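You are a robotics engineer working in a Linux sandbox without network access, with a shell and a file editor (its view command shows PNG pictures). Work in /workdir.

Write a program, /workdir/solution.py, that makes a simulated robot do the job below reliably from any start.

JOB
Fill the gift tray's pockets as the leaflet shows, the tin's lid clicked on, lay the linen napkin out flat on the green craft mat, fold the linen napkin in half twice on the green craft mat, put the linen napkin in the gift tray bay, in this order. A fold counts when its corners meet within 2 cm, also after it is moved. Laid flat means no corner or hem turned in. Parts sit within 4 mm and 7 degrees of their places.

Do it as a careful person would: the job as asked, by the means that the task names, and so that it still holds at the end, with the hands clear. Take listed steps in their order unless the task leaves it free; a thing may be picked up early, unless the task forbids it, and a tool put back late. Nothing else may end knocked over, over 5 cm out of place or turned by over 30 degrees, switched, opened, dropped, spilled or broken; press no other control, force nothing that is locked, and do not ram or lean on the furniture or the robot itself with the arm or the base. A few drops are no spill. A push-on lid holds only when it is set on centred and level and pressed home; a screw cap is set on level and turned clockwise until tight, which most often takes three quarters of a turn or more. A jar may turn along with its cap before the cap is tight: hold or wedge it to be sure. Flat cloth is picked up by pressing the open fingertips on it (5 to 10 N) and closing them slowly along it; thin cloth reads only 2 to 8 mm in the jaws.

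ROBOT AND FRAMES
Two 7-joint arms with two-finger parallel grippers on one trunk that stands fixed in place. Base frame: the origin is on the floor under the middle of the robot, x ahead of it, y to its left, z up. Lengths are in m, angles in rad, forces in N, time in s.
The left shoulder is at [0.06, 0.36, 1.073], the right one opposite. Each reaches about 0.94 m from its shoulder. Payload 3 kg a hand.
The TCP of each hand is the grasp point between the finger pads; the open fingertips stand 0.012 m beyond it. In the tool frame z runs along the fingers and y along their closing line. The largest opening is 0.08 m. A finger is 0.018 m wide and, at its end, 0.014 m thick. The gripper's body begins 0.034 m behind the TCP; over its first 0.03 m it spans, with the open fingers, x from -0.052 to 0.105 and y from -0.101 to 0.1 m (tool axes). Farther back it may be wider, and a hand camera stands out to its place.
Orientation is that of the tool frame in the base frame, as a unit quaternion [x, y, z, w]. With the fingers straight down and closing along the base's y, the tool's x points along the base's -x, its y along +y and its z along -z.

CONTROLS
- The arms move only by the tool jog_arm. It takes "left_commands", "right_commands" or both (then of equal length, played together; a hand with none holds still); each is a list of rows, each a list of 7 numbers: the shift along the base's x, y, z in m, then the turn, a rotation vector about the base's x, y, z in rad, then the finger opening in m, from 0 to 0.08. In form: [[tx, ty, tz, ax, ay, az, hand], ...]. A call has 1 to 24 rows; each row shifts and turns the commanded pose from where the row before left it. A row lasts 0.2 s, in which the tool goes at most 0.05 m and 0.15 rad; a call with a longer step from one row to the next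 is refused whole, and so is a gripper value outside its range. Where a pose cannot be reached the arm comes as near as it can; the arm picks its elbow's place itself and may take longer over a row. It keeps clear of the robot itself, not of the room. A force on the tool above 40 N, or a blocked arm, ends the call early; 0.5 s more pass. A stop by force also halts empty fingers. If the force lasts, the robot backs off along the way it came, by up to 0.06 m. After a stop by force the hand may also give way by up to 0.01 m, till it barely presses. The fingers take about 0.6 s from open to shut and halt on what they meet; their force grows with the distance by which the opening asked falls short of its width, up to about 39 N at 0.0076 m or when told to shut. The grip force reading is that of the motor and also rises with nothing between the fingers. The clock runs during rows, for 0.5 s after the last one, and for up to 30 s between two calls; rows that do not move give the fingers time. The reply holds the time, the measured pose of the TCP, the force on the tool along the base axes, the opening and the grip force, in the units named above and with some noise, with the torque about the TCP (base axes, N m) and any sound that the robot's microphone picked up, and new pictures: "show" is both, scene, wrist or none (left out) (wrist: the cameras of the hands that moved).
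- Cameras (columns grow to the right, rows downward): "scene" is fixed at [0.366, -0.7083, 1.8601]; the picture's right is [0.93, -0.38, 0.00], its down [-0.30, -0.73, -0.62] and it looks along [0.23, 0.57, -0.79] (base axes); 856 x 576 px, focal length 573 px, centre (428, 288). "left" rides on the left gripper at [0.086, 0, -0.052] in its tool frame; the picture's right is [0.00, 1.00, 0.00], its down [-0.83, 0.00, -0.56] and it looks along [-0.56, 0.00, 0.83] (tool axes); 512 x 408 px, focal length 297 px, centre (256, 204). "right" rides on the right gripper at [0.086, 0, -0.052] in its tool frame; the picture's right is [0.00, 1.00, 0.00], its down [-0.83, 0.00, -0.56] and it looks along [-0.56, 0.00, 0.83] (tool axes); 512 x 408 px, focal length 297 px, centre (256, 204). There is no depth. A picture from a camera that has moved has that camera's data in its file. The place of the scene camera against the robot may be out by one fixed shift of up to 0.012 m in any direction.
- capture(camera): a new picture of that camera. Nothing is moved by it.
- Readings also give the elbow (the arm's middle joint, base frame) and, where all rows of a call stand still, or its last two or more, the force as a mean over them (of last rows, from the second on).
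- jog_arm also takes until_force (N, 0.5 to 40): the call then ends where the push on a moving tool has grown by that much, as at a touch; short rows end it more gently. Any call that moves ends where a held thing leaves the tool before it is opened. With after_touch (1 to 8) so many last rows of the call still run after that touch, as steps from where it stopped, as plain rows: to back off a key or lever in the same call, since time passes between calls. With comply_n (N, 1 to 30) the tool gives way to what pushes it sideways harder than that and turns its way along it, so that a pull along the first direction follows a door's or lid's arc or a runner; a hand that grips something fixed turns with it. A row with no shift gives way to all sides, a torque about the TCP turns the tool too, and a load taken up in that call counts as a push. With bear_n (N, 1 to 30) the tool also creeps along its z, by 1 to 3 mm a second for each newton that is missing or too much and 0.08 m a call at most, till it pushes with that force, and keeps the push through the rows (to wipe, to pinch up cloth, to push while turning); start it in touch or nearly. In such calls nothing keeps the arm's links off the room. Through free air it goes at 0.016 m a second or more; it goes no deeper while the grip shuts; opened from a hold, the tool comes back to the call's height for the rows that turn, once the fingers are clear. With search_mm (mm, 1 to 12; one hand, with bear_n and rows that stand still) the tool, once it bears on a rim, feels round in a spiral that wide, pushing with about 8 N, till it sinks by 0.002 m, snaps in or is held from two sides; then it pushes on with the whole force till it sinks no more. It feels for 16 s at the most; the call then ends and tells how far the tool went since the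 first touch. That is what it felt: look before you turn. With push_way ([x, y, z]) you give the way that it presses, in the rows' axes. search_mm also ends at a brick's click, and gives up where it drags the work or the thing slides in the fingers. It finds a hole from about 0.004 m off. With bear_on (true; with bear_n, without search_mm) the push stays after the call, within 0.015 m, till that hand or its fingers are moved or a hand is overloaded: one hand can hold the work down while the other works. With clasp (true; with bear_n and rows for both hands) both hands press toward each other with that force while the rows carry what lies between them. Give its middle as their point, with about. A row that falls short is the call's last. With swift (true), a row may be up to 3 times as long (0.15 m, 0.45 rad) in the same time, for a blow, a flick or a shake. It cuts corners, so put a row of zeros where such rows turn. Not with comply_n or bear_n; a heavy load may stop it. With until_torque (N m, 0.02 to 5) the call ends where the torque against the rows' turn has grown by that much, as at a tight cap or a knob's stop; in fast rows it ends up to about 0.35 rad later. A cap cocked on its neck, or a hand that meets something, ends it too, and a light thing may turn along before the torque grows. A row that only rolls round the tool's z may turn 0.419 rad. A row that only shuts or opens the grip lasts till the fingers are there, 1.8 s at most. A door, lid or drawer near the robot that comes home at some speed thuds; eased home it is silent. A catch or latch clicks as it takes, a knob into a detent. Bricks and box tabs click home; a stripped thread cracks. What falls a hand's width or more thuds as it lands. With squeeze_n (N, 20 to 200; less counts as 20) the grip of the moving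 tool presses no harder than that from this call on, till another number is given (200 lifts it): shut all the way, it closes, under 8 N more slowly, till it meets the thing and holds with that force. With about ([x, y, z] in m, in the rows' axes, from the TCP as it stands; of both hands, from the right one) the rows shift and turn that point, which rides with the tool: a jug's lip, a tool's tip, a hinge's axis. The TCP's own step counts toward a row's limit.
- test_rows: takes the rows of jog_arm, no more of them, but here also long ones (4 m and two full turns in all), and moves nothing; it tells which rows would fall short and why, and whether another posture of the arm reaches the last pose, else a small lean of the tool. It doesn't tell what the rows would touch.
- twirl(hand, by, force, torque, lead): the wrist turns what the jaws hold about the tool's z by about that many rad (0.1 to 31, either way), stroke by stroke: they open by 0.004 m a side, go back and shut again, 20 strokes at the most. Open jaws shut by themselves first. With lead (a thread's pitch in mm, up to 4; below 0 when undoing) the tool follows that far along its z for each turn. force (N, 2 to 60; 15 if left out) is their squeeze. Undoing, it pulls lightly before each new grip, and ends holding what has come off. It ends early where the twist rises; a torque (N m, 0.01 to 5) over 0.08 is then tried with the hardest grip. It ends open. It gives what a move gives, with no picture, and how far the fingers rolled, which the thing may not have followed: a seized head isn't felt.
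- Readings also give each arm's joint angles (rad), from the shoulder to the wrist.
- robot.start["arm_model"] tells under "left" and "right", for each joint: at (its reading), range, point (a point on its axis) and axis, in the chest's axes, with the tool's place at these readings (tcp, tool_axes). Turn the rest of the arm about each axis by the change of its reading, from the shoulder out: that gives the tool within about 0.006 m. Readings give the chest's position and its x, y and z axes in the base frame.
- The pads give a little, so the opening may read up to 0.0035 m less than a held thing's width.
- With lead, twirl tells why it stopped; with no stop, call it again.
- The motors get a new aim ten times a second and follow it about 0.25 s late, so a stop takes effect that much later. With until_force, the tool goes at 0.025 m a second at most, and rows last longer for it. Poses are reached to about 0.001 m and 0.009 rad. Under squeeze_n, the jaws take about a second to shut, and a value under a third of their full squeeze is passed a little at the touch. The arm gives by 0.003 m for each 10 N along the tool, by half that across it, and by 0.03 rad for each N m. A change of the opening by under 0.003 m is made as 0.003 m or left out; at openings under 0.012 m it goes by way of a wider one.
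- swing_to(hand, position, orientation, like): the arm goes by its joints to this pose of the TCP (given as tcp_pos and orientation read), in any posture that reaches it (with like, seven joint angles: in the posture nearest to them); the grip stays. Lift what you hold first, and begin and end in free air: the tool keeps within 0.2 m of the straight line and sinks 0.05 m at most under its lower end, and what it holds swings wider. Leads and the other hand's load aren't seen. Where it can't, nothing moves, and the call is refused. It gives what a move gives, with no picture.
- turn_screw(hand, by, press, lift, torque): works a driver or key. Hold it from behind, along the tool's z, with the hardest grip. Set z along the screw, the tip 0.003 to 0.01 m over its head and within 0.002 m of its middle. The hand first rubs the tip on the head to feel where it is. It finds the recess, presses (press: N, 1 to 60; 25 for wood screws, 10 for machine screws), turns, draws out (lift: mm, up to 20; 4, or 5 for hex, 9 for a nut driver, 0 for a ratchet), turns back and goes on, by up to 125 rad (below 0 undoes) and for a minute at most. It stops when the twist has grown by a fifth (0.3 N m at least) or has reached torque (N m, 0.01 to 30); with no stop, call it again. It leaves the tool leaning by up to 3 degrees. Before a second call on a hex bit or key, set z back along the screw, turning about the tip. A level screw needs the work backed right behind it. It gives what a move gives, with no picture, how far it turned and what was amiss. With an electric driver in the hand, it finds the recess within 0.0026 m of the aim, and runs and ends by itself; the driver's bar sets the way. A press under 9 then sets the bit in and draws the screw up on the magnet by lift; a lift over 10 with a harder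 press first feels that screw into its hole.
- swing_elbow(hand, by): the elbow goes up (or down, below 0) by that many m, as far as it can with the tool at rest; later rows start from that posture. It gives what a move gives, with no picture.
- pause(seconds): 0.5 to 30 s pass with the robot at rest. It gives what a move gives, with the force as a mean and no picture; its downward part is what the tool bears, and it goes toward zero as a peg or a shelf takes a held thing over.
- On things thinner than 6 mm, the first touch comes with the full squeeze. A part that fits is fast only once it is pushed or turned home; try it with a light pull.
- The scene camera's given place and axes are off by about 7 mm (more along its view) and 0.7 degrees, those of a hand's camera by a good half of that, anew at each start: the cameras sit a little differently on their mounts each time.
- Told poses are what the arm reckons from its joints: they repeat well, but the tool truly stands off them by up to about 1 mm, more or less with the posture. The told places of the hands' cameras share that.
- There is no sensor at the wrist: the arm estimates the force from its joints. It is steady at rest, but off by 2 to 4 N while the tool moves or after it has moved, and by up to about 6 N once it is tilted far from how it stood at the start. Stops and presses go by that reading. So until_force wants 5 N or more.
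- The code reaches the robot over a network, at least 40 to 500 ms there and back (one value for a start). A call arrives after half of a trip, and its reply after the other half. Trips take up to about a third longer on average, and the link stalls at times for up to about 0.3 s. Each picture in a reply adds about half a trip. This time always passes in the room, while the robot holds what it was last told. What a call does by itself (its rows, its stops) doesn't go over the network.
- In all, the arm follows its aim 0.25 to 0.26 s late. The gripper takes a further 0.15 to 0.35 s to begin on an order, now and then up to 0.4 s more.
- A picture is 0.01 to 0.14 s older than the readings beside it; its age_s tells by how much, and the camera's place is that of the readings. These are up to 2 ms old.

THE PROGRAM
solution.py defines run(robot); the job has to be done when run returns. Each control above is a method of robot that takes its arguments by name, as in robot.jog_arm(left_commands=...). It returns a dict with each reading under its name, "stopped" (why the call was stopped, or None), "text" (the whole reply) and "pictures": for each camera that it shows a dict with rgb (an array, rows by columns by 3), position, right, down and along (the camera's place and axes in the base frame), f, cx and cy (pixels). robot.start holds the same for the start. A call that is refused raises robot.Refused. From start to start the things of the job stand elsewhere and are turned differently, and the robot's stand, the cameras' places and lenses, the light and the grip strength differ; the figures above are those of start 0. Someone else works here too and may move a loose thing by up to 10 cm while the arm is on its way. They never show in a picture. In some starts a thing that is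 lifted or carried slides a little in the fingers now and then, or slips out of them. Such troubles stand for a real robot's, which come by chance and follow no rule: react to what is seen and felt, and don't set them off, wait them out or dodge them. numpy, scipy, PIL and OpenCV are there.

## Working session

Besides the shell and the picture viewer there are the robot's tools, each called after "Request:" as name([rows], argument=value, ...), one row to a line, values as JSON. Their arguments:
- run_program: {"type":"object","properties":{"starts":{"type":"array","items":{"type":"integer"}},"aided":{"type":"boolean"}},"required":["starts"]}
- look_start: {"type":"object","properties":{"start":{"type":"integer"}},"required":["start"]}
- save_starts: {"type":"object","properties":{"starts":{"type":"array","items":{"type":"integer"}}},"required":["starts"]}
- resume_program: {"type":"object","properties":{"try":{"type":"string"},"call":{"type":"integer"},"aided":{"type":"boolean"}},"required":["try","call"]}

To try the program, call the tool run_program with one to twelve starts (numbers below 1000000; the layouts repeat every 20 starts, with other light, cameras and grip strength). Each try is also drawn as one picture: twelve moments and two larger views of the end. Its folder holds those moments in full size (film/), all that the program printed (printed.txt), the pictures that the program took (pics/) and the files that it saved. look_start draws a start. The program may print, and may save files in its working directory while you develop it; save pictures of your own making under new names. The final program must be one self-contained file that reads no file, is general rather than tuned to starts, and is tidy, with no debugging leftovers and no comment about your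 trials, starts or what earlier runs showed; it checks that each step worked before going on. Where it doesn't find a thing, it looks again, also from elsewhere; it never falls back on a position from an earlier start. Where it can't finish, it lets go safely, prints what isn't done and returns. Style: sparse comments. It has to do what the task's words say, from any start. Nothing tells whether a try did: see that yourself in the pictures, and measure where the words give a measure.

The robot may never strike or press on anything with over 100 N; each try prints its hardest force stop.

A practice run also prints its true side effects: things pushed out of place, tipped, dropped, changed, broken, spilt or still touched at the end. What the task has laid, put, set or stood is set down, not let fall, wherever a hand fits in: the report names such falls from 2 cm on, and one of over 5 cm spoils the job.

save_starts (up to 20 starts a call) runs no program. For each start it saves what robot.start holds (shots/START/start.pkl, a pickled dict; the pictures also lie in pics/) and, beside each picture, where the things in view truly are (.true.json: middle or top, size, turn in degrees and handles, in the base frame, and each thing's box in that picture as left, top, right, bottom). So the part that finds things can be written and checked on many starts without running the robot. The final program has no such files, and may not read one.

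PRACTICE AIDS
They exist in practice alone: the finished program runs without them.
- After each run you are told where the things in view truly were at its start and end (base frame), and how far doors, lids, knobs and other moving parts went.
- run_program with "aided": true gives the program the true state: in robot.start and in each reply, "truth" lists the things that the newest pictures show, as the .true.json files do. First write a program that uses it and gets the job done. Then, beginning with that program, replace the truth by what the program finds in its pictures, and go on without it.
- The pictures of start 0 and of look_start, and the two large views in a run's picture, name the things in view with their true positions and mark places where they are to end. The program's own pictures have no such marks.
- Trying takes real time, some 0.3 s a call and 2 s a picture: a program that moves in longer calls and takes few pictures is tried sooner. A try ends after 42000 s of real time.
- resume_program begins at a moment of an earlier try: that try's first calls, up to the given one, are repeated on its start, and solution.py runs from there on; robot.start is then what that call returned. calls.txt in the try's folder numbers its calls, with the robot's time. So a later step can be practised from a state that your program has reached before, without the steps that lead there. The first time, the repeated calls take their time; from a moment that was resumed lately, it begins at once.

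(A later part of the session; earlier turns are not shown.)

```bash
cd /workdir; cat src/dbg.py src/xlib3.py src/x24.py src/x23.py tools.py; cat src/see_air.py
```

```text
# ---------------------------------------------------------------- development only
import time, json, traceback
np.set_printoptions(precision=4, suppress=True, linewidth=200)
_T0 = time.time()
_LOG = open('log.txt', 'w')
_PICS = open('pics.jsonl', 'w')
TRUTH = {}
TAG = ['']
def log(*a):
    print(*a, file=_LOG); _LOG.flush()
def tag(s):
    TAG[0] = s; log('##', s)
def _truth(reply):
    for t in reply.get('truth', []) or []:
        TRUTH[t['name']] = t
def dbg_init(rig):
    _truth(rig.robot.start); rig.ncall = 0
    if 'left_tcp_pos' not in rig.state:
        rig.call('pause', seconds=0.5)
    for h in HANDS:
        rig.grip[h] = 0.0 if rig.state[h + '_finger_force'] > 3 else min(OPEN, rig.width(h))
def dbg_call(rig, control, arguments, reply):
    rig.ncall += 1
    _truth(reply)
    for c, p in (reply.get('pictures') or {}).items():
        n = [t for t in reply.get('truth', []) or [] if t['name'] == 'linen napkin']
        print(json.dumps(dict(call=rig.ncall, cam=c, tag=TAG[0], truth=reply.get('truth'), mount=list(rig.mount.get(c, np.zeros(6))),
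              state={k: v for k, v in rig.state.items() if k.startswith(c + '_')})), file=_PICS); _PICS.flush()
        log(f"{rig.ncall} pic {c}", *([n[0]["own_corners"], n[0]["lies_open"], n[0]["top_z"]] if n and TAG[0] not in NAMES and TAG[0] != "prep" else []))
    if 't' in reply:
        hs = [h for h in HANDS if h + '_commands' in arguments or arguments.get('hand') == h] or HANDS
        opts = {k: v for k, v in arguments.items() if not k.endswith('_commands')}
        extra = [l for l in reply['text'].splitlines() if not l.startswith(('t:', 'left_', 'right_', 'chest', 'left joints allow', 'right joints allow'))]
        log(f"{rig.ncall} t{reply['t']:.1f} w{time.time() - _T0:.0f} {control[:3]}", opts or '',
            *[f"{h[0].upper()} {reply[h + '_tcp_pos']} F{reply[h + '_contact_force']} g{reply[h + '_grip_width']} {reply[h + '_finger_force']}N q{[round(x, 2) for x in reply[h + '_joint angles']]}" for h in hs], *extra)
def own(rig=None):
    return np.array(TRUTH['linen napkin']['own_corners'])
KEYS={0: [0.5045, 0.2239, 1.0019, 0.4455, -0.7401, 1.0078], 1: [0.4825, 0.0552, 1.001, 0.4407, -0.2865, 1.0281], 2: [0.5672, 0.1374, 1.0884, 0.4096, -0.3438, 1.0205], 3: [0.5424, 0.433, 1.0233, 0.4055, -0.0625, 1.0859], 4: [0.6522, 0.1412, 1.0043, 0.4503, -0.3028, 1.0163], 5: [0.5143, 0.1981, 1.0829, 0.4838, -0.2006, 1.0265], 6: [0.608, 0.1616, 1.0622, 0.5004, -0.2942, 0.9942], 7: [0.4968, 0.1637, 1.0355, 0.5921, -0.22, 1.0062], 8: [0.6512, 0.2378, 1.0629, 0.5819, -0.2793, 0.9965], 9: [0.6437, 0.1803, 1.0487, 0.4988, -0.2137, 0.9944], 10: [0.4718, 0.2329, 0.9857, 0.5518, -0.1617, 1.0091], 11: [0.4782, 0.2186, 1.0223, 0.5694, -0.2033, 0.9887], 12: [0.5613, 0.2581, 1.0586, 0.5896, -0.2763, 1.0504], 13: [0.5546, 0.3562, 0.9852, 0.6297, -0.1465, 0.9944], 14: [0.568, 0.2035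, 1.0897, 0.6045, -0.2814, 0.995], 15: [0.6053, 0.1941, 1.0828, 0.4809, -0.2229, 1.0728], 16: [0.6344, 0.2862, 1.0479, 0.4961, -0.2771, 1.0092], 17: [0.5786, 0.2273, 1.0855, 0.5713, -0.245, 1.069], 18: [0.602, 0.3055, 1.054, 0.5494, -0.2562, 1.0914], 19: [0.4819, 0.0565, 1.0174, 0.5727, -0.3296, 1.0744]}
def which(robot):
    v = np.array(robot.start['left_tcp_pos'] + robot.start['right_tcp_pos'])
    return min(KEYS, key=lambda k: np.abs(v - KEYS[k]).sum())
NAMES=dict(tin='candle tin',cup='votive cup',lid='tin lid',candle='votive candle',matchbox='matchbox',vial='sealed scent vial')
def dbg_part(what, part, pose):
    t = TRUTH.get(NAMES[part.name])
    if t is None or pose is None: return log(what, part.name, pose, t and t['centre'])
    c = placed(pose, [[0, 0, part.height / 2]])[0]
    log(what, part.name, 'err', ((c - t['centre']) * 1000).round(1), 'true', t['centre'], t['foot_top_z'], 'tilt', t['tilt'], '' if part.round else round(float(np.degrees(wrap(pose[5] - np.radians(t['yaw']), np.pi))), 1))
import os
V = dict(depth=0.016, depthB=0.017, open=0.075, open2=0.03, swaps=3, rounds=3, b1=0.06, b2=0.06, in1=0.016, in2=0.016, inner=0.035, diag=0.47, t='corner', lift=0.795, over=0.0, wall=2100, fill=False, press=0.0027, step=0.0065)
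RUN = int(os.path.basename(os.getcwd())[:3]) if os.path.basename(os.getcwd())[:3].isdigit() else 0
ORDER = [3, 13, 0, 10, 8, 5, 1, 9, 14, 4, 11, 6]
def aided(f):
    return lambda *a: f(*a) if 'linen napkin' in TRUTH else None
@aided
def status():
    print('=%.2f' % TRUTH['linen napkin']['lies_open'], end=' ')
@aided
def dbg_gaps(n=6):
    c = own(); d = sorted((1000 * norm(c[i] - c[j]), i, j) for i in range(4) for j in range(i))[:n]
    log('GAPS', TAG[0], (c - c.mean(0)).ravel() * 1000, TRUTH['linen napkin']['top_z'])
    print(TAG[0], [int(x[0]) for x in d[-2:]], 'h%d' % (1000 * (TRUTH['linen napkin']['top_z'] - MAT)), end=' ')
@aided
def dbg_tip(rig, holder, found):
    c = own(); log('TIP', holder, 'hang', np.sort(rig.pos(holder)[2] - c[:, 2]) * 1000, found and ((found[0] - c[np.argmin(c[:, 2])]) * 1000).round(), found and np.degrees(found[1]))
@aided
def dbg_take(rig, hand, way):
    d = 1000 * norm(own() - rig.pos(hand), axis=1).min(); log('TAKE', hand, np.degrees(way).round(), rig.width(hand), d)
    print('%s%d/%d' % (hand[0] if TAG[0] != 'B' else 'B', 1e4 * rig.width(hand), d), end=' ')
@aided
def dbg_corner(rig, yaw, found):
    c = own(); c = c[np.argsort(-c[:, 2])]; p = rig.pos('left')
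    log('CORNER yaw', np.degrees(yaw).round(), 'B', ((c[1] - p) * 1000).round(), 'D', ((c[2] - p) * 1000).round(), found and ('err', ((found[0] - c[1]) * 1000).round().tolist(), round(np.degrees(bearing(found[1]))), int(found[2])))
    print('.' if found else '?', end='')
def setup(robot, M):
    rig = Rig(robot); M = np.array(M)
    nap = Napkin(rig, Frame(M + [-0.12, -0.48], 0, (0.113, 0.152)), 0.37); nap.mat = Frame(M, 0, (0.265, 0.29))
    nap.place = Frame([max(M[0] - 0.253, 0.335), M[1] - 0.278], 0, (0, 0)); nap.spot = np.array([0.48, np.clip(M[1] - 0.2, 0.12, 0.17)])
    return rig, nap
def guarded(f):
    def run(robot):
        try: f(robot)
        except Trouble as e: log('TROUBLE', e); print('END', TAG[0], str(e)[:80])
        except Exception: log(traceback.format_exc()); print(traceback.format_exc()[-400:])
    return run
def begin(robot, fill=False):
    rig = Rig(robot); packer = Packer(rig); tag('prep'); packer.prepare()
    if fill: packer.fill(); print('filled', end=' ')
    nap = Napkin(rig, packer.tray, packer.brown); tag('mat'); nap.park(); nap.find_mat()
    return rig, nap
def worst(n):
    c = own(); return sorted(norm(c[i] - c[j]) for i in range(4) for j in range(i))[n - 1]
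def logquad(shape):
    q = shape.quadrangle()
    if q is None: raise Trouble('out of shape')
    log('QUAD', TAG[0], norm(q - np.roll(q, 1, 0), axis=1), 'flaws', np.array(shape.flaws(q)), 'area %.3f' % (shape.area / SIDE ** 2), q.mean(0))
    return shape
def transfer(nap, shape):
    way = -unit(nap.tray.axes.sum(0)) if V['t'] != 'edge' else -nap.tray.axes[1]
    shape = nap.line_up(shape, way); dbg_gaps(); logquad(shape)
    shape = nap.stow(shape, way); dbg_gaps(); logquad(shape); log('bay', nap.tray.world(BAY))
    return shape
def folds(nap, shape):
    shape = nap.first_fold(shape); dbg_gaps(2); logquad(shape)
    shape = nap.turn_strip(shape); dbg_gaps(2); logquad(shape)
    shape = nap.second_fold(shape); dbg_gaps(); logquad(shape)
    return transfer(nap, shape)
def closeups(nap, shape):
    rig = nap.rig; tag('V'); q = shape.quadrangle()
    try:
        for way, z, lean in ((-0.75 * np.pi, 0.05, 0.3), (-0.75 * np.pi, 0.12, -0.2)):
            yaw = easy_yaw('left', q[2], way, 2 * np.pi); p = at(q[2] + heading(way) * 0.03, MAT + z)
            nap.move(*rig.route('left', p + UP * 0.06 * (z < 0.1), yaw, lean, OPEN), {'left': (p,)}); rig.look('left')
    except Trouble as e: log('no closeup', e)
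TRIALS = [(0.08, 0.005, 0.0065), (0.08, 0.0027, 0.0065), (0.08, 0.008, 0.0065), (0.08, 0.005, 0.0033), (0.06, 0.008, 0.0065), (0.08, 0.005, 0.013)]
def ends(bottom):
    c = own(); top = [i for i in range(4) if i not in bottom]
    return np.array([c[sorted(l, key=lambda i: c[i, 0])] for l in (top, bottom)])[..., :2] * 1000
def trial(nap, shape, bottom):
    rig = nap.rig; tag('X'); a = ends(bottom)
    pinches, lean = nap.strip_pinches(shape)
    nap.pinch(*pinches, above=0.04, step=V['step'], lift=False); b = ends(bottom); w = [rig.width(h) for h in HANDS]
    d = ((b - a)[..., 0] * [1, -1]).round().astype(int)
    log('TRIAL', V['b2'], V['press'], V['step'], 'before', (a[0] - a[1]).round().tolist(), 'len', (a[:, 1, 0] - a[:, 0, 0]).round(), 'moved', d.tolist(), 'side', (b - a)[..., 1].round().tolist(), w)
    print('%d/%d/%d:' % (V['b2'] * 1e3, V['press'] * 1e3, V['step'] * 1e3), *d.ravel(), 'w%d' % (w[0] * 1e4), end='; ')
    rows = [[0, 0, 0, 0, 0, 0.02 * (-1) ** i, o] for i, o in enumerate([*np.linspace(0.014, 0.08, 9), 0.08, 0.08, 0.08])]
    rig.play({h: rows for h in HANDS}); rig.grip.update({h: OPEN for h in HANDS})
    rig.travel({h: (rig.aim[h][0] + [0, FLANK[h] * y, z],) for h, y, z in zip(HANDS, (0, 0), (0.04, 0.04))})
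    rig.travel({'right': (rig.aim['right'][0] + [0, -0.16, 0.1],)})
    return nap.survey(shape.centre, 0.38, MAT + 0.003)
@guarded
def run(robot):
    k = which(robot); i = ORDER.index(k); V.update(wall=1900, inner=[0.03, 0.04][i % 2]); rig, nap = begin(robot)
    tag('o'); shape = nap.flatten(nap.survey(nap.tray.world([0.21, 0.065])), True); print('@%d' % rig.ncall, end=' ')
    bottom = list(np.argsort(own()[:, 0])[:2])
    shape = nap.first_fold(shape); dbg_gaps(2); logquad(shape)
    shape = nap.turn_strip(shape); dbg_gaps(2); logquad(shape)
    for j in range(3):
        V['b2'], V['press'], V['step'] = TRIALS[(i + 2 * j + (i // 6) * (j > 0)) % 6]
        shape = logquad(trial(nap, shape, bottom))
    V['b2'], V['press'], V['step'] = TRIALS[[0, 2, 3][i % 3]]; a = ends(bottom); log('before', (a[0] - a[1]).round().tolist(), 'len', (a[:, 1, 0] - a[:, 0, 0]).round())
    print('pre', (a[0] - a[1])[:, 0].round().astype(int), end=' ')
    shape = nap.second_fold(shape); dbg_gaps(); logquad(shape)
    closeups(nap, shape); transfer(nap, shape)
VAR = {k: dict(t=['corner', 'pleat', 'corner', 'edge'][i % 4], inner=[0.03, 0.04][(i // 2) % 2], b2=[0.05, 0.07, 0.06][i % 3], fill=i % 2 == 0) for i, k in enumerate(ORDER)}
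@guarded
def run(robot):
    V.update(VAR[which(robot)]); log(V); rig, nap = begin(robot, V['fill'])
    tag('o'); shape = nap.flatten(nap.survey(nap.tray.world([0.21, 0.065])), True); print('@%d' % rig.ncall, V['t'], end=' ')
    folds(nap, shape)
import json,glob,os,sys,pickle,cv2,numpy as np
from mont import mont
np.set_printoptions(precision=4,suppress=True,linewidth=200)
def loadpic(png):
    p=json.load(open(png[:-4]+'.json')); p['rgb']=cv2.imread(png)[:,:,::-1].copy(); p['file']=png; return p
def pics(run):
    files=sorted([f for f in glob.glob(run+'/pics/*.png') if not os.path.basename(f).startswith('000_')],key=lambda f:int(os.path.basename(f).split('_')[0]))
    meta=[json.loads(l) for l in open(run+'/pics.jsonl')] if os.path.exists(run+'/pics.jsonl') else []
    files=files[len(files)-len(meta):] if meta else files
    return [dict(m,file=f) for f,m in zip(files,meta)]
def load(mods):
    g={}
    src=''.join(open(f'/workdir/src/{m}.py').read() for m in mods)
    g.update(log=lambda *a:None,tag=lambda s:None,dump=lambda *a,**k:None)
    exec(compile(src,'src','exec'),g); return g
def sheet(runs,tags,out,cols=None,scale=0.5,cams=('left','right')):
    F=[];L=[]
    for r in runs:
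        for p in pics(r):
            if p['cam'] in cams and (tags is None or any(p['tag']==t or (t.endswith('*') and p['tag'].startswith(t[:-1])) for t in tags)):
                F.append(p['file']);L.append(f"{r.split('start')[-1]} {p['tag']} #{p['call']}{p['cam'][0]}")
    mont(F,out,cols or 6,scale,L)
if __name__=='__main__':
    runs=sorted(sum([glob.glob('runs/'+x) for x in sys.argv[1].split(',')],[]),key=lambda r:(r.split('_')[0],int(''.join(c for c in r.split('start')[-1].split('_')[0] if c.isdigit()) or 0)))
    sheet(runs,None if sys.argv[2]=='all' else sys.argv[2].split(','),'v/a.png',int(sys.argv[3]),float(sys.argv[4]))


# ---------------------------------------------------------------- seeing the napkin hang

PINK = np.array([1.0, -1.5, 0.5])


class Screen:
    """A view redrawn on an upright plane that faces the camera; columns run to the right, rows downward."""
    STEP = 0.001

    def __init__(self, view, top, depth):
        self.view, self.top = view, np.asarray(top, float)
        self.way = bearing(self.top - view.pos)
        self.axes = np.array([at(-across(heading(self.way)), 0), -UP])
        self.half = int(0.15 / self.STEP)
        cells = np.stack(np.meshgrid(np.arange(2 * self.half + 1), np.arange(depth / self.STEP)), -1)
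        pixels = view.project(self.world(cells))
        self.light, self.clear = view.sample(view.light, pixels), view.sample(view.clear, pixels) > 0.99
        red = cv2.GaussianBlur(np.float32(self.light @ PINK), (0, 0), 1.2) - np.quantile(view.light[:200] @ PINK, 0.35)
        sure = biggest(ndimage.binary_opening(self.clear & (red > 0.33), iterations=2))
        faint = ndimage.binary_opening(red > 0.08) & ~grown(sure, 4)
        self.cloth = biggest(self.clear & grown(sure, 60) & ((red > 0.16) | faint | ((red > 0.08) & (red > 0.45 * ndimage.maximum_filter(red, 5)))), sure)

    def world(self, cells):
        return self.top + (np.asarray(cells, float) - [self.half, 0]) * self.STEP @ self.axes

    def cell(self, point):
        ray, normal = point - self.view.pos, at(heading(self.way), 0)
        point = self.view.pos + ray * ((self.top - self.view.pos) @ normal) / (ray @ normal)
        return self.axes @ (point - self.top) / self.STEP + [self.half, 0]

    def lowest(self):
        """The lowest point of the cloth and the cloth's width 2.5 cm above it, or None."""
        rows, columns = np.nonzero(self.cloth)
        if len(rows) < 400:
            return None
        tip = np.array([columns[rows >= rows.max() - 1].mean(), rows.max()])
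        return self.world(tip), self.STEP * np.sum((rows == rows.max() - 25) & (np.abs(columns - tip[0]) < 50))

    def hems(self):
        """The lower edges of the hanging layers, as cells from left to right: they are lit above and shaded or empty below."""
        body = ndimage.binary_fill_holes(ndimage.binary_closing(np.pad(self.cloth, 4, "edge"), iterations=3)[4:-4, 4:-4])
        inside = ndimage.distance_transform_edt(body)
        down, right = np.where(inside > 2.5, np.gradient(cv2.GaussianBlur(self.light[..., 0], (0, 0), 1.1)),
                               np.gradient(cv2.GaussianBlur(np.float32(body), (0, 0), 1.3) / 2))
        edge = (-down > 0.022) & (-down > 0.75 * np.abs(right)) & (down == ndimage.minimum_filter1d(down, 5, 0)) & ~grown(~self.clear, 3)
        labels, count = ndimage.label(grown(edge, 2))
        hems = []
        for label in range(1, count + 1):
            rows, columns = np.nonzero(edge & (labels == label))
            if np.ptp(columns) >= 9 and -down[rows, columns].min() > 0.045:
                hems.append(np.array([[c, rows[columns == c].min()] for c in np.unique(columns)], float))
        return hems, inside * self.STEP

    def flaps(self):
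        """Corners at which a lower edge begins, the likeliest first: place, direction of the edge, depth in the outline."""
        hems, inside = self.hems()
        found = []
        for hem in hems:
            top = int(np.argmin(ndimage.gaussian_filter1d(hem[:, 1], 2, mode="nearest")))
            runs = [hem, hem[::-1]]
            if min(hem[0, 1], hem[-1, 1]) > hem[top, 1] + 4 and 9 < top < len(hem) - 10:
                runs = [hem[top:], hem[top::-1]]
            for run in runs:
                near = run[norm(run - run[0], axis=1) < 26]
                way = unit([1, np.polyfit(*near[len(near) // 6:].T, 1)[0]]) * np.sign(run[-1, 0] - run[0, 0]) if len(near) > 6 else -UP[1:]
                if way[1] > -0.2:
                    tip = run[0] - way
                    found.append((self.world(tip), way @ self.axes, inside[int(run[0, 1]), int(run[0, 0])]))
        return sorted(found, key=lambda f: -f[0][2] - min(f[2], 0.008))


def crossing(screens, points):
    """The point nearest to the rays through points on the screens, and the worst miss."""
    rays = [(s.view.pos, np.eye(3) - np.outer(*[unit(p - s.view.pos)] * 2)) for s, p in zip(screens, points)]
    point = np.linalg.solve(sum(m for _, m in rays), sum(m @ eye for eye, m in rays))
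    return point, max(norm(m @ (point - eye)) for eye, m in rays)


def hanging_tip(screens):
    """The lowest tip of the cloth and the bearing along which it lies, or None."""
    found = [(s, *low) for s in screens if (low := s.lowest())]
    if len(found) < 2:
        return None
    tip, _ = crossing([f[0] for f in found], [f[1] for f in found])
    tip[2] = min(s.view.pos[2] + (p - s.view.pos)[2] * norm((tip - s.view.pos)[:2]) / norm((p - s.view.pos)[:2]) for s, p, _ in found)
    ways, widths = np.array([(bearing(tip - s.view.pos), width) for s, _, width in found]).T
    log("widths", widths * 1000)  #DBG
    planes = np.radians(np.arange(0, 180, 5))
    shown = np.hypot(np.abs(np.sin(ways - planes[:, None])), 0.2)
    size = np.clip(shown @ widths / np.sum(shown ** 2, 1), 0.042, 0.062)
    return tip, planes[np.argmin(norm(shown * size[:, None] - widths, axis=1))]


def outer_corner(screens):
    """The corner of the outermost flap, the way its lower hem runs and the side on which that lies, or None."""
    best, found = -np.inf, None
    for picks in itertools.product(*[s.flaps()[:3] + [None] for s in screens]):
        used = [(s, *pick) for s, pick in zip(screens, picks) if pick]
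        sides = {np.sign(hem @ s.axes[0]) for s, _, hem, _ in used}
        if len(used) < 2 or len(sides) > 1 or max(u[3] for u in used) < 0.004:
            continue
        tip, miss = crossing([u[0] for u in used], [u[1] for u in used])
        score = tip[2] + 0.012 * len(used) - 3 * miss
        if miss < 0.001 * len(used) and norm((tip - screens[0].top)[:2]) < 0.13 and score > best:
            normals = np.array([unit(np.cross(p - s.view.pos, hem)) for s, p, hem, _ in used])
            hems = np.array([at(heading(a) * np.cos(d), -np.sin(d)) for a in np.radians(np.arange(0, 360, 4)) for d in np.radians(np.arange(-8, 41, 2))])
            hems = hems[np.all([hems @ s.axes[0] * (hem @ s.axes[0]) > 0 for s, _, hem, _ in used], 0)]
            best, found = score, (tip, hems[np.argmin(norm(hems @ normals.T, axis=1))], sides.pop())
            log("corner", len(used), round(miss * 1000, 1), tip, np.degrees(bearing(found[1])).round(), found[2], [u[3] for u in used])  #DBG
    return found
```

```bash
cd /workdir; cat src/tray.py; ls runs | tail -15
```

```text
# ---------------------------------------------------------------- filling the tray

CRUISE = 0.815
SEATS = {TIN: (None, RIM, FLOOR), CUP: (None, RIM, FLOOR), MATCHBOX: (None, RIM, FLOOR), VIAL: (None, RIM, FLOOR),
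         LID: (TIN, FLOOR + 0.04, FLOOR + 0.031), CANDLE: (CUP, FLOOR + 0.034, FLOOR + 0.005)}


def clearance(points, pos, rot, opening):
    """How far the tops of standing things are from the gripper's fingers and body."""
    x, y, z = rot.inv().apply(points - pos).T
    y = np.abs(y)
    boxes = [(np.abs(x) - 0.011, y - opening / 2 - 0.014 - 0.3 * np.clip(0.005 - z, 0, 0.04), z - TIPS),
             (np.abs(x) - 0.036, y - 0.101, z + 0.034), (np.abs(x - 0.0265) - 0.0785, y - 0.05, z + 0.034)]
    return min((norm(np.maximum(b, 0), axis=0) + np.minimum(np.max(b, axis=0), 0)).min() for b in map(np.array, boxes))


class Packer:
    """The right hand's work on the tray."""

    def __init__(self, rig):
        self.rig, self.rim, self.wood, self.brown = rig, None, None, None
        self.loose, self.seated, self.clutter, self.source = {}, {}, np.zeros((0, 3)), None

    @property
    def tray(self):
        return Frame(self.rim[:2], self.rim[5], TRAY)

    # ------------------------------------------------------------ looking

    def view_at(self, hand, pos, yaw, lean=None):
        rig = self.rig
        while lean is not None and not 0.24 < stretch(hand, pos, upright(yaw, lean)) < 0.68:
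            pos = pos + at(heading(radial(hand, pos)), 0) * (0.01 if stretch(hand, pos, upright(yaw, lean)) < 0.4 else -0.01)
        rig.travel(*rig.route(hand, pos, yaw, lean))
        rig.untwist(hand)
        return rig.look(hand)

    def view_down(self, hand, xy, height):
        lean = np.radians(-25)
        return self.view_at(hand, viewpoint(at(xy, BENCH + height), 0.0, lean), 0.0, lean)

    def find_tray(self):
        before = [] if self.rim is None else [(self.rim[:2], 0.45)]
        for xy, height in before + [((0.48, -0.18), 0.54), ((0.5, 0.05), 0.54), ((0.5, -0.42), 0.54), ((0.6, -0.1), 0.45)]:
            view = self.view_down("right", xy, height)
            rim = locate_tray(view, self.rim)
            if rim is not None:
                self.rim = rim
                return view
        raise Trouble("the tray was not found")

    def calibrate(self, hand, views, slack):
        """Finds how the camera really sits on the hand, from views of the tray from several sides."""
        x, share = fit(POCKETS, views, self.rim, slack, (12, 8, 5, 3, 2, 2), np.zeros(6))
        log("calibrated", hand, x, share)  #DBG
        if share < 0.7:
            raise Trouble(f"the {hand} camera's views of the tray do not agree")
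        self.rig.mount[hand] = x[6:]
        self.brown = np.median(Chart(self.tray.world(BAY), 0.07, 0.004).draw(views[-1], redness(views[-1].rgb), FLOOR))
        return x[:6]

    def prepare(self):
        rig = self.rig
        rig.go("left", [0.45, 0.5, 1.05])
        views = [self.find_tray()]
        for x, turn in ((0.08, 1.4), (0.03, 0.0), (0.0, -1.1)):
            xy = self.tray.world([x, ROW])
            views.append(self.view_at("right", at(xy, 0.9), radial("right", xy) + turn))
        overviews = self.overviews()
        self.rim = self.calibrate("right", views + overviews, LEVEL)
        self.take_stock(overviews)
        rig.travel(*rig.route("right", at(self.tray.world([0.03, -0.4]), 0.95), 0.0))
        xy = self.tray.world([0.05, 0.03])
        self.calibrate("left", [self.view_at("left", at(xy, 0.92), radial("left", xy) + turn) for turn in (0.8, -0.9)]
                       + [self.view_down("left", self.tray.world([0, 0.1]), 0.42)], np.zeros(6))
        rig.travel(*rig.route("left", at(self.tray.world([0.1, 0.55]), 1.1), 0.0))

    def overviews(self):
        return [self.view_down("right", self.tray.world(xy), 0.36) for xy in ([0.09, -0.17], [0.0, -0.3])]

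    def take_stock(self, views):
        """Notes where the loose parts stand and what else could be in the hand's way."""
        tray, view = self.tray, views[0]
        chart = Chart(tray.world([0.03, -0.26]), 0.09, 0.004)
        self.wood = np.median(tints(chart.draw(view, view.light, BENCH)).reshape(-1, 3), 0)
        self.loose = {}
        for part in sorted(set(PARTS) - set(self.seated), key=(LID, TIN, CANDLE, MATCHBOX, CUP, VIAL).index):
            pose = part.locate(views, self.wood, Frame(tray.world([0.04, -0.2]), tray.yaw, (0.22, 0.24)), self.others(part).values())
            dbg_part("stock", part, pose)  #DBG
            if pose is not None:
                self.loose[part] = pose
        chart, points = Chart(tray.world([0.08, -0.25]), 0.36, 0.01), []
        for view in views:
            tint = tints(chart.draw(view, view.light, BENCH + 0.03)) - self.wood
            red_or_blue = (tint[..., 0] > 0.36) | ((tint[..., 0] < -0.3) & (tint[..., 1] < -0.38))
            xy = chart.xy[ndimage.binary_opening(red_or_blue & (chart.draw(view, view.clear, BENCH + 0.03) > 0.99))]
            points += [at(p, BENCH + 0.06) for p in xy if not tray.holds(p) and all(norm(p - o[:2]) > 0.05 for o in self.loose.values())]
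        strip = np.array([[at(tray.world([x, y]), BENCH) for y in np.arange(-0.3, -0.09, 0.01)] for x in np.arange(0.15, 0.36, 0.005)])
        bench = views[0].sample(wooden(views[0], self.wood), views[0].project(strip)).mean(1)
        edge = strip[np.flatnonzero(np.r_[1, bench] > 0.4).max().clip(0, len(strip) - 1), 0]
        log("leaflet", edge, "clutter", len(points))  #DBG
        points += [edge + at(np.array([0.5 * z, y]) @ tray.axes, z) for y in np.arange(-0.12, 0.32, 0.02) for z in np.arange(0.02, 0.2, 0.02)]
        self.clutter = np.array(points)

    def others(self, part):
        return {p: pose for p, pose in (self.loose | self.seated).items() if p is not part}

    def check_tray(self, view):
        contours = [c for c, part in zip(POCKETS, (None, MATCHBOX, VIAL, TIN, CUP)) if part not in self.seated]
        rim, share = fit(contours, [view], self.rim, [0.002, 0.002, 0, 0, 0, 0.01], (6, 4, 2))
        log("tray", (rim[:6] - self.rim)[[0, 1, 5]] * 1000, round(share, 2))  #DBG
        if share < 0.18:
            raise Trouble("the tray has moved")

    def refind_tray(self):
        """Follows the tray, and what sits in it, if it has been moved."""
        rim, before = self.rim, self.tray
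        self.find_tray()
        log("refound", (self.rim - rim)[[0, 1, 5]] * 1000)  #DBG
        if norm(self.rim[:2] - rim[:2]) < 0.003 and abs(wrap(self.rim[5] - rim[5])) < 0.025:
            self.rim = rim
        for pose in self.seated.values():
            pose[:2] = self.tray.world(before.local(pose))

    # ------------------------------------------------------------ moves

    def move(self, *stations, **options):
        stopped = self.rig.travel(*stations, **options)
        if stopped:
            raise Trouble(f"a move ended early: {stopped}")

    def strain(self, pos, yaw, lean, opening, obstacles):
        """How unsuitable a pose of the hand is."""
        rot = upright(yaw, lean)
        reach = [stretch("right", at(pos, z), rot) for z in (pos[2], 0.86)]
        if wrist_room("right", pos, yaw) < 0.25 or min(reach) < 0.188 or max(reach) > 0.692:
            return 1e4
        return ((max(0.018 - clearance(obstacles, pos, rot, opening), 0) / 0.005) ** 2 + (max(0.25 - min(reach), 0) / 0.03) ** 2
                + ((yaw - radial("right", pos)) / 1.6) ** 2 + (lean / 0.25) ** 2)

    def plan(self, part, pose, goal):
        """The hand's height over the part's foot, its lean, its yaws at both places and the width that it grips."""
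        obstacles = np.vstack([self.clutter] + [placed(o, p.outline(p.height)) for p, o in self.others(part).items()])
        rim = [at(self.tray.world(TRAY * s), RIM) for t in np.linspace(-1, 1, 25) for s in ((t, -1), (1, t), (-1, t))]
        yaws = np.radians(np.arange(-180, 271, 15 if part.round else 90))
        options = []
        for lean in np.radians([0, -10, 10, -20, 20, -28]):
            above = part.clear + TIPS * np.cos(lean) + 0.009 * abs(np.sin(lean))
            for side in (0,) if part.round else (0, 1):
                width, chosen = 2 * part.half[1 - side], []
                for place, gap, near in ((pose, 0.02, np.vstack([obstacles, rim])), (goal, 0.008, obstacles)):
                    turns = yaws if part.round else yaws[side::2] + wrap(place[5], np.pi)
                    chosen.append(min((self.strain(place[:3] + UP * above, yaw, lean, width + gap, near), yaw) for yaw in turns))
                options.append((chosen[0][0] + chosen[1][0] + side, above, lean, chosen[0][1], chosen[1][1], width))
        log("plan", part.name, np.array(min(options)))  #DBG
        if min(options)[0] >= 1e4:
            raise Trouble(f"the {part.name} is out of reach")
        return min(options)[1:]

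    def carry(self, pos, yaw, lean, grip=None):
        """Goes over the standing things, swinging wide of the shoulder."""
        rig = self.rig
        start, yaw0 = rig.pos("right"), rig.yaw("right")
        tilt = (upright(yaw0, lean).inv() * rig.rot("right")).as_rotvec()
        stations = []
        for t in np.arange(1, 7) / 6:
            place, turn = start + t * (pos - start), yaw0 + t * (yaw - yaw0)
            rot = upright(turn, lean) * Rot.from_rotvec(tilt * (1 - t))
            while t < 1 and stretch("right", place, rot) < 0.22:
                place = place + at(heading(radial("right", place)), 0) * 0.01
            stations.append({"right": (place, rot, grip)})
        self.move(*stations, pace=0.035)

    def in_hand(self, part, view, near):
        """The part's pose in the hand's own axes, as the view shows it."""
        pos, rot = self.rig.pos("right"), self.rig.rot("right")
        pose, share = part.fit([view], pose_of(pos + rot.apply(near[0]), rot * near[1]), LOOSE, (16, 10, 5, 3, 3))
        log("in hand", part.name, share, np.degrees(pose[3:6]))  #DBG
        dbg_part("hand", part, pose)  #DBG
        if share < 0.45:
            raise Trouble(f"the {part.name} is not between the fingers")
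        return self.to_hand(pose)

    def to_hand(self, pose):
        back = self.rig.rot("right").inv()
        return back.apply(pose[:3] - self.rig.pos("right")), back * attitude(pose)

    def goal(self, part):
        base, _, floor = SEATS[part]
        xy = self.tray.world(part.pocket) if base is None else self.seated[base][:2]
        return np.r_[xy, floor, 0, 0, self.rim[5] + SQUARE]

    def take(self, part):
        rig, known = self.rig, self.loose[part]
        above, lean, yaw, yaw_there, width = self.plan(part, known, self.goal(part))
        self.carry(at(known, max(CRUISE + 0.03, BENCH + above + 0.07)), yaw, lean, min(width + 0.022, OPEN))
        pose, share = part.fit([rig.look("right")], known, LEVEL, (14, 8, 4, 2))
        log("refind", part.name, share)  #DBG
        dbg_part("near", part, pose)  #DBG
        if share < 0.6:
            raise Trouble(f"the {part.name} has moved")
        rot = upright(yaw + pose[5] - known[5], lean)
        self.move({"right": (at(pose, BENCH + part.height + 0.025), rot)})
        self.move({"right": (at(pose, BENCH + above),)}, until_force=9)
        if abs(self.in_hand(part, rig.look("right"), self.to_hand(pose))[0][1]) > 0.005:
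            raise Trouble(f"the {part.name} has moved")
        self.move({"right": (None, None, 0.0)}, squeeze_n=part.squeeze)
        self.source = rig.pos("right"), rig.yaw("right"), lean
        if abs(rig.width("right") - width) > 0.005:
            raise Trouble(f"the {part.name} was not gripped")
        foot, turn = self.to_hand(pose)
        held = foot * [1, 0, 1], turn
        shown = self.in_hand(part, rig.look("right"), held)
        self.move({"right": (at(pose, CRUISE + above),)}, pace=0.025)
        self.carry(at(self.goal(part), CRUISE + above), yaw_there, lean)
        return held, shown

    def slid(self, part, view, held, shown):
        """The hold as it is now: the one that was taken, changed by what the view shows to have changed."""
        now = self.in_hand(part, view, shown)
        middle = UP * part.height / 2
        shift, turn = now[0] + now[1].apply(middle) - shown[0] - shown[1].apply(middle), now[1] * shown[1].inv()
        log("slid", shift * 1000, np.degrees(turn.as_rotvec()))  #DBG
        shift = shift if norm(shift) > 0.003 else np.zeros(3)
        turned = turn * held[1] if turn.magnitude() > 0.08 else held[1]
        return held[0] + held[1].apply(middle) + shift - turned.apply(middle), turned

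    def aim(self, part, held, z):
        """The hand's pose that has the held part upright over its place, with its foot at z."""
        rot, goal = self.rig.rot("right"), self.goal(part)
        pose = pose_of(np.zeros(3), rot * held[1])
        rot = Rot.from_rotvec([0, 0, 0 if part.round else wrap(goal[5] - pose[5], np.pi)]) * Rot.from_rotvec(at(-pose[3:5], 0)) * rot
        return at(goal, z) - rot.apply(held[0]), rot

    def sink(self, part, taken, shown):
        """Lowers the part into its place; where it lands on the edge, it tries beside that."""
        rig, (_, mouth, floor) = self.rig, SEATS[part]
        view = rig.look("right")
        self.check_tray(view)
        self.move({"right": self.aim(part, self.slid(part, view, taken, shown), mouth + 0.008)}, pace=0.02)
        for aside in np.array([(0, 0), (-2.5, 0), (2.5, 0), (-5, 0), (0, 2.5), (0, -2.5), (5, 0), (-2.5, 2.5), (-2.5, -2.5), (-7.5, 0)]) / 1000:
            held = self.slid(part, rig.look("right"), taken, shown)
            pos, rot = self.aim(part, held, mouth + 0.003)
            self.move({"right": (pos + upright(rig.yaw("right")).apply(at(aside * [-1, 1], 0)), rot)}, pace=0.02)
            rig.travel({"right": (rig.aim["right"][0] - UP * (mouth - floor + 0.009),)}, pace=0.004, until_force=12)
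            foot = rig.pos("right") + rig.rot("right").apply(held[0])
            log("landed", aside, (foot - self.goal(part)[:3]) * 1000)  #DBG
            if foot[2] < floor + 0.008:
                return
            print("~" + part.name, end=" ")  #DBG
            self.move({"right": (rig.pos("right") + UP * (mouth + 0.008 - foot[2]),)}, pace=0.01)
        raise Trouble(f"the {part.name} does not go into its place")

    def let_go(self):
        rig = self.rig
        rig.go("right", grip=max(rig.width("right") + 0.012, 0.03))
        rig.travel({"right": (at(rig.pos("right"), 0.88),)}, pace=0.025)
        self.source = None

    def put(self, part, taken, shown):
        rig = self.rig
        self.sink(part, taken, shown)
        if part is LID:
            rig.travel({"right": (rig.pos("right") - UP * 0.02,)}, pace=0.002, until_force=25)
        self.let_go()
        pose, share = part.fit([rig.look("right")], self.goal(part), [0.003, 0.003, 0, 0, 0, 0.1])
        log("seated", part.name, round(share, 2), (pose - self.goal(part))[[0, 1, 5]] * 1000)  #DBG
        dbg_part("seated", part, pose)  #DBG
        if share < 0.25:
            raise Trouble(f"the {part.name} is not in its place")
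        self.seated[part] = pose
        del self.loose[part]

    def click_lid(self):
        """Presses the lid with the shut fingertips till it is heard or felt to be home."""
        rig, pose = self.rig, self.seated[TIN]
        for force, aside in ((32, 0), (39, 0), (36, 0.014), (36, -0.014)):
            xy = pose[:2] + aside * heading(rig.yaw("right"))
            rig.travel({"right": (at(xy, 0.83), upright(rig.yaw("right")), 0.0)}, {"right": (at(xy, 0.817),)})
            rig.travel({"right": (at(xy, 0.785),)}, pace=0.002, until_force=force)
            height = rig.pos("right")[2] - TIPS - SEATS[LID][2] - LID.height
            log("pressed", height, rig.heard)  #DBG
            rig.travel({"right": (at(xy, 0.86),)})
            if "snap" in rig.heard or (force > 32 and not aside and abs(height) < 0.001):
                return
        raise Trouble("the lid does not click on")

    def set_back(self):
        """Returns what the fingers still hold to where it was taken."""
        rig = self.rig
        if self.source is not None and rig.width("right") > 0.005:
            pos, yaw, lean = self.source
            if norm(rig.pos("right") - pos) > 0.004:
                rig.go("right", at(rig.pos("right"), pos[2] - BENCH + CRUISE))
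                self.carry(pos + UP * (CRUISE - BENCH), yaw, lean)
                rig.go("right", pos + UP * 0.02)
                rig.travel({"right": (pos - UP * 0.002,)}, pace=0.005, until_force=9)
        self.let_go()
        rig.go("right", grip=OPEN)

    def fill(self):
        for part in PARTS:
            for _ in range(6):
                tag(part.name)  #DBG
                try:
                    if part not in self.loose:
                        raise Trouble(f"the {part.name} was not found")
                    self.put(part, *self.take(part))
                    break
                except Trouble as trouble:
                    log("TROUBLE", trouble); print("!", part.name, str(trouble)[-70:-45] if "early" in str(trouble) else str(trouble)[-14:], end="; ")  #DBG
                    self.rig.look("right")  #DBG
                    self.set_back()
                    self.refind_tray()
                    self.take_stock(self.overviews())
            else:
                raise Trouble(f"the {part.name} could not be put in its place")
            if part is LID:
                self.click_lid()
036_start6
036_start8
036_start9
037_start0
037_start1
037_start10
037_start11
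037_start13
037_start14
037_start3
037_start4
037_start5
037_start6
037_start8
037_start9
```

```bash
cd /workdir; for r in $(ls runs | cut -d_ -f1 | sort -u); do echo "$r: $(ls -d runs/${r}_* | wc -l) $(ls runs/$(ls runs | grep ^${r}_ | head -1) | tr '\n' ' ' | cut -c1-100)"; done | head -50; grep -h -o "o1 \[[0-9, ]*\]" runs/0{2,3}*/printed.txt | tr '\n' ' '; echo; for f in runs/03[3-7]*/printed.txt; do echo "$(dirname $f | cut -d/ -f2): $(grep -o 'o1 \[[0-9, ]*\]\|o2 \[[0-9, ]*\]\|o3 \[[0-9, ]*\]' $f | tr '\n' ' ')"; done | grep o1
```

```text
002: 1 calls.txt film film.png hello.txt pics printed.txt solution.py 
003: 2 calls.txt film film.png pics printed.txt solution.py 
004: 12 calls.txt film film.png pics printed.txt solution.py 
005: 12 calls.txt film film.png log.txt pics pics.jsonl printed.txt solution.py 
006: 1 calls.txt film film.png log.txt pics pics.jsonl printed.txt solution.py 
007: 1 calls.txt film film.png log.txt pics pics.jsonl printed.txt solution.py 
008: 1 calls.txt film film.png log.txt pics pics.jsonl printed.txt solution.py 
009: 12 calls.txt film film.png log.txt pics pics.jsonl printed.txt solution.py 
010: 12 calls.txt film film.png log.txt pics pics.jsonl printed.txt solution.py 
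011: 1 calls.txt film film.png log.txt pics pics.jsonl printed.txt solution.py 
012: 12 calls.txt film film.png log.txt pics pics.jsonl printed.txt solution.py 
013: 1 calls.txt film film.png log.txt pics pics.jsonl printed.txt solution.py 
014: 1 calls.txt film film.png log.txt pics pics.jsonl printed.txt solution.py 
015: 1 calls.txt film film.png log.txt pics pics.jsonl printed.txt solution.py 
016: 1 calls.txt film film.png log.txt pics pics.jsonl printed.txt solution.py 
017: 1 calls.txt film film.png log.txt pics pics.jsonl printed.txt solution.py 
018: 1 calls.txt film film.png log.txt pics pics.jsonl printed.txt solution.py 
019: 1 calls.txt film film.png log.txt pics pics.jsonl printed.txt solution.py 
020: 1 calls.txt film film.png log.txt pics pics.jsonl printed.txt solution.py 
021: 1 calls.txt film film.png log.txt pics pics.jsonl printed.txt solution.py 
022: 1 calls.txt film film.png log.txt pics pics.jsonl printed.txt solution.py 
023: 12 calls.txt film film.png log.txt pics pics.jsonl printed.txt solution.py 
024: 1 calls.txt film film.png log.txt pics pics.jsonl printed.txt solution.py 
025: 1 calls.txt film film.png log.txt pics pics.jsonl printed.txt solution.py 
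026: 1 calls.txt film film.png log.txt pics pics.jsonl printed.txt solution.py 
027: 1 calls.txt film film.png log.txt pics pics.jsonl printed.txt solution.py 
028: 1 calls.txt film film.png log.txt pics pics.jsonl printed.txt solution.py 
029: 1 calls.txt film film.png log.txt pics pics.jsonl printed.txt solution.py 
030: 1 calls.txt film film.png log.txt pics pics.jsonl printed.txt solution.py 
031: 1 calls.txt film film.png log.txt pics pics.jsonl printed.txt solution.py 
032: 6 calls.txt film film.png log.txt pics pics.jsonl printed.txt solution.py 
033: 4 calls.txt film film.png log.txt pics pics.jsonl printed.txt solution.py 
034: 12 calls.txt film film.png log.txt pics pics.jsonl printed.txt solution.py 
035: 12 calls.txt film film.png log.txt pics pics.jsonl printed.txt solution.py 
036: 12 calls.txt film film.png log.txt pics pics.jsonl printed.txt solution.py 
037: 12 calls.txt film film.png log.txt pics pics.jsonl printed.txt solution.py 
o1 [8, 14] o1 [8, 100] o1 [20, 30] o1 [4, 7] o1 [5, 7] o1 [8, 10] o1 [8, 10] o1 [5, 11] o1 [5, 7] o1 [6, 8] o1 [13, 18] o1 [3, 7] o1 [8, 37] o1 [4, 5] o1 [8, 47] o1 [20, 42] o1 [34, 47] 
035_start6: o1 [8, 14] o2 [34, 39] o3 [108, 114] 
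035_start8: o1 [8, 100] o2 [167, 180] o3 [44, 56] 
036_start0: o1 [20, 30] o2 [57, 66] o3 [40, 44] 
036_start10: o1 [4, 7] o2 [70, 90] o3 [87, 88] 
036_start14: o1 [5, 7] 
036_start4: o1 [8, 10] o2 [59, 60] o3 [60, 68] 
036_start6: o1 [8, 10] o2 [27, 29] o3 [149, 155] 
036_start8: o1 [5, 11] o2 [39, 40] o3 [39, 40] 
036_start9: o1 [5, 7] o2 [10, 12] o3 [93, 94] 
037_start1: o1 [6, 8] o2 [23, 27] o3 [12, 17] 
037_start10: o1 [13, 18] o2 [43, 48] o3 [51, 58] 
037_start11: o1 [3, 7] o2 [25, 37] o3 [24, 34] 
037_start14: o1 [8, 37] o2 [20, 24] o3 [24, 25] 
037_start4: o1 [4, 5] o2 [10, 11] o3 [7, 8] 
037_start5: o1 [8, 47] o2 [29, 30] o3 [26, 27] 
037_start6: o1 [20, 42] o2 [75, 91] o3 [78, 110] 
037_start8: o1 [34, 47] o2 [60, 72] 
```

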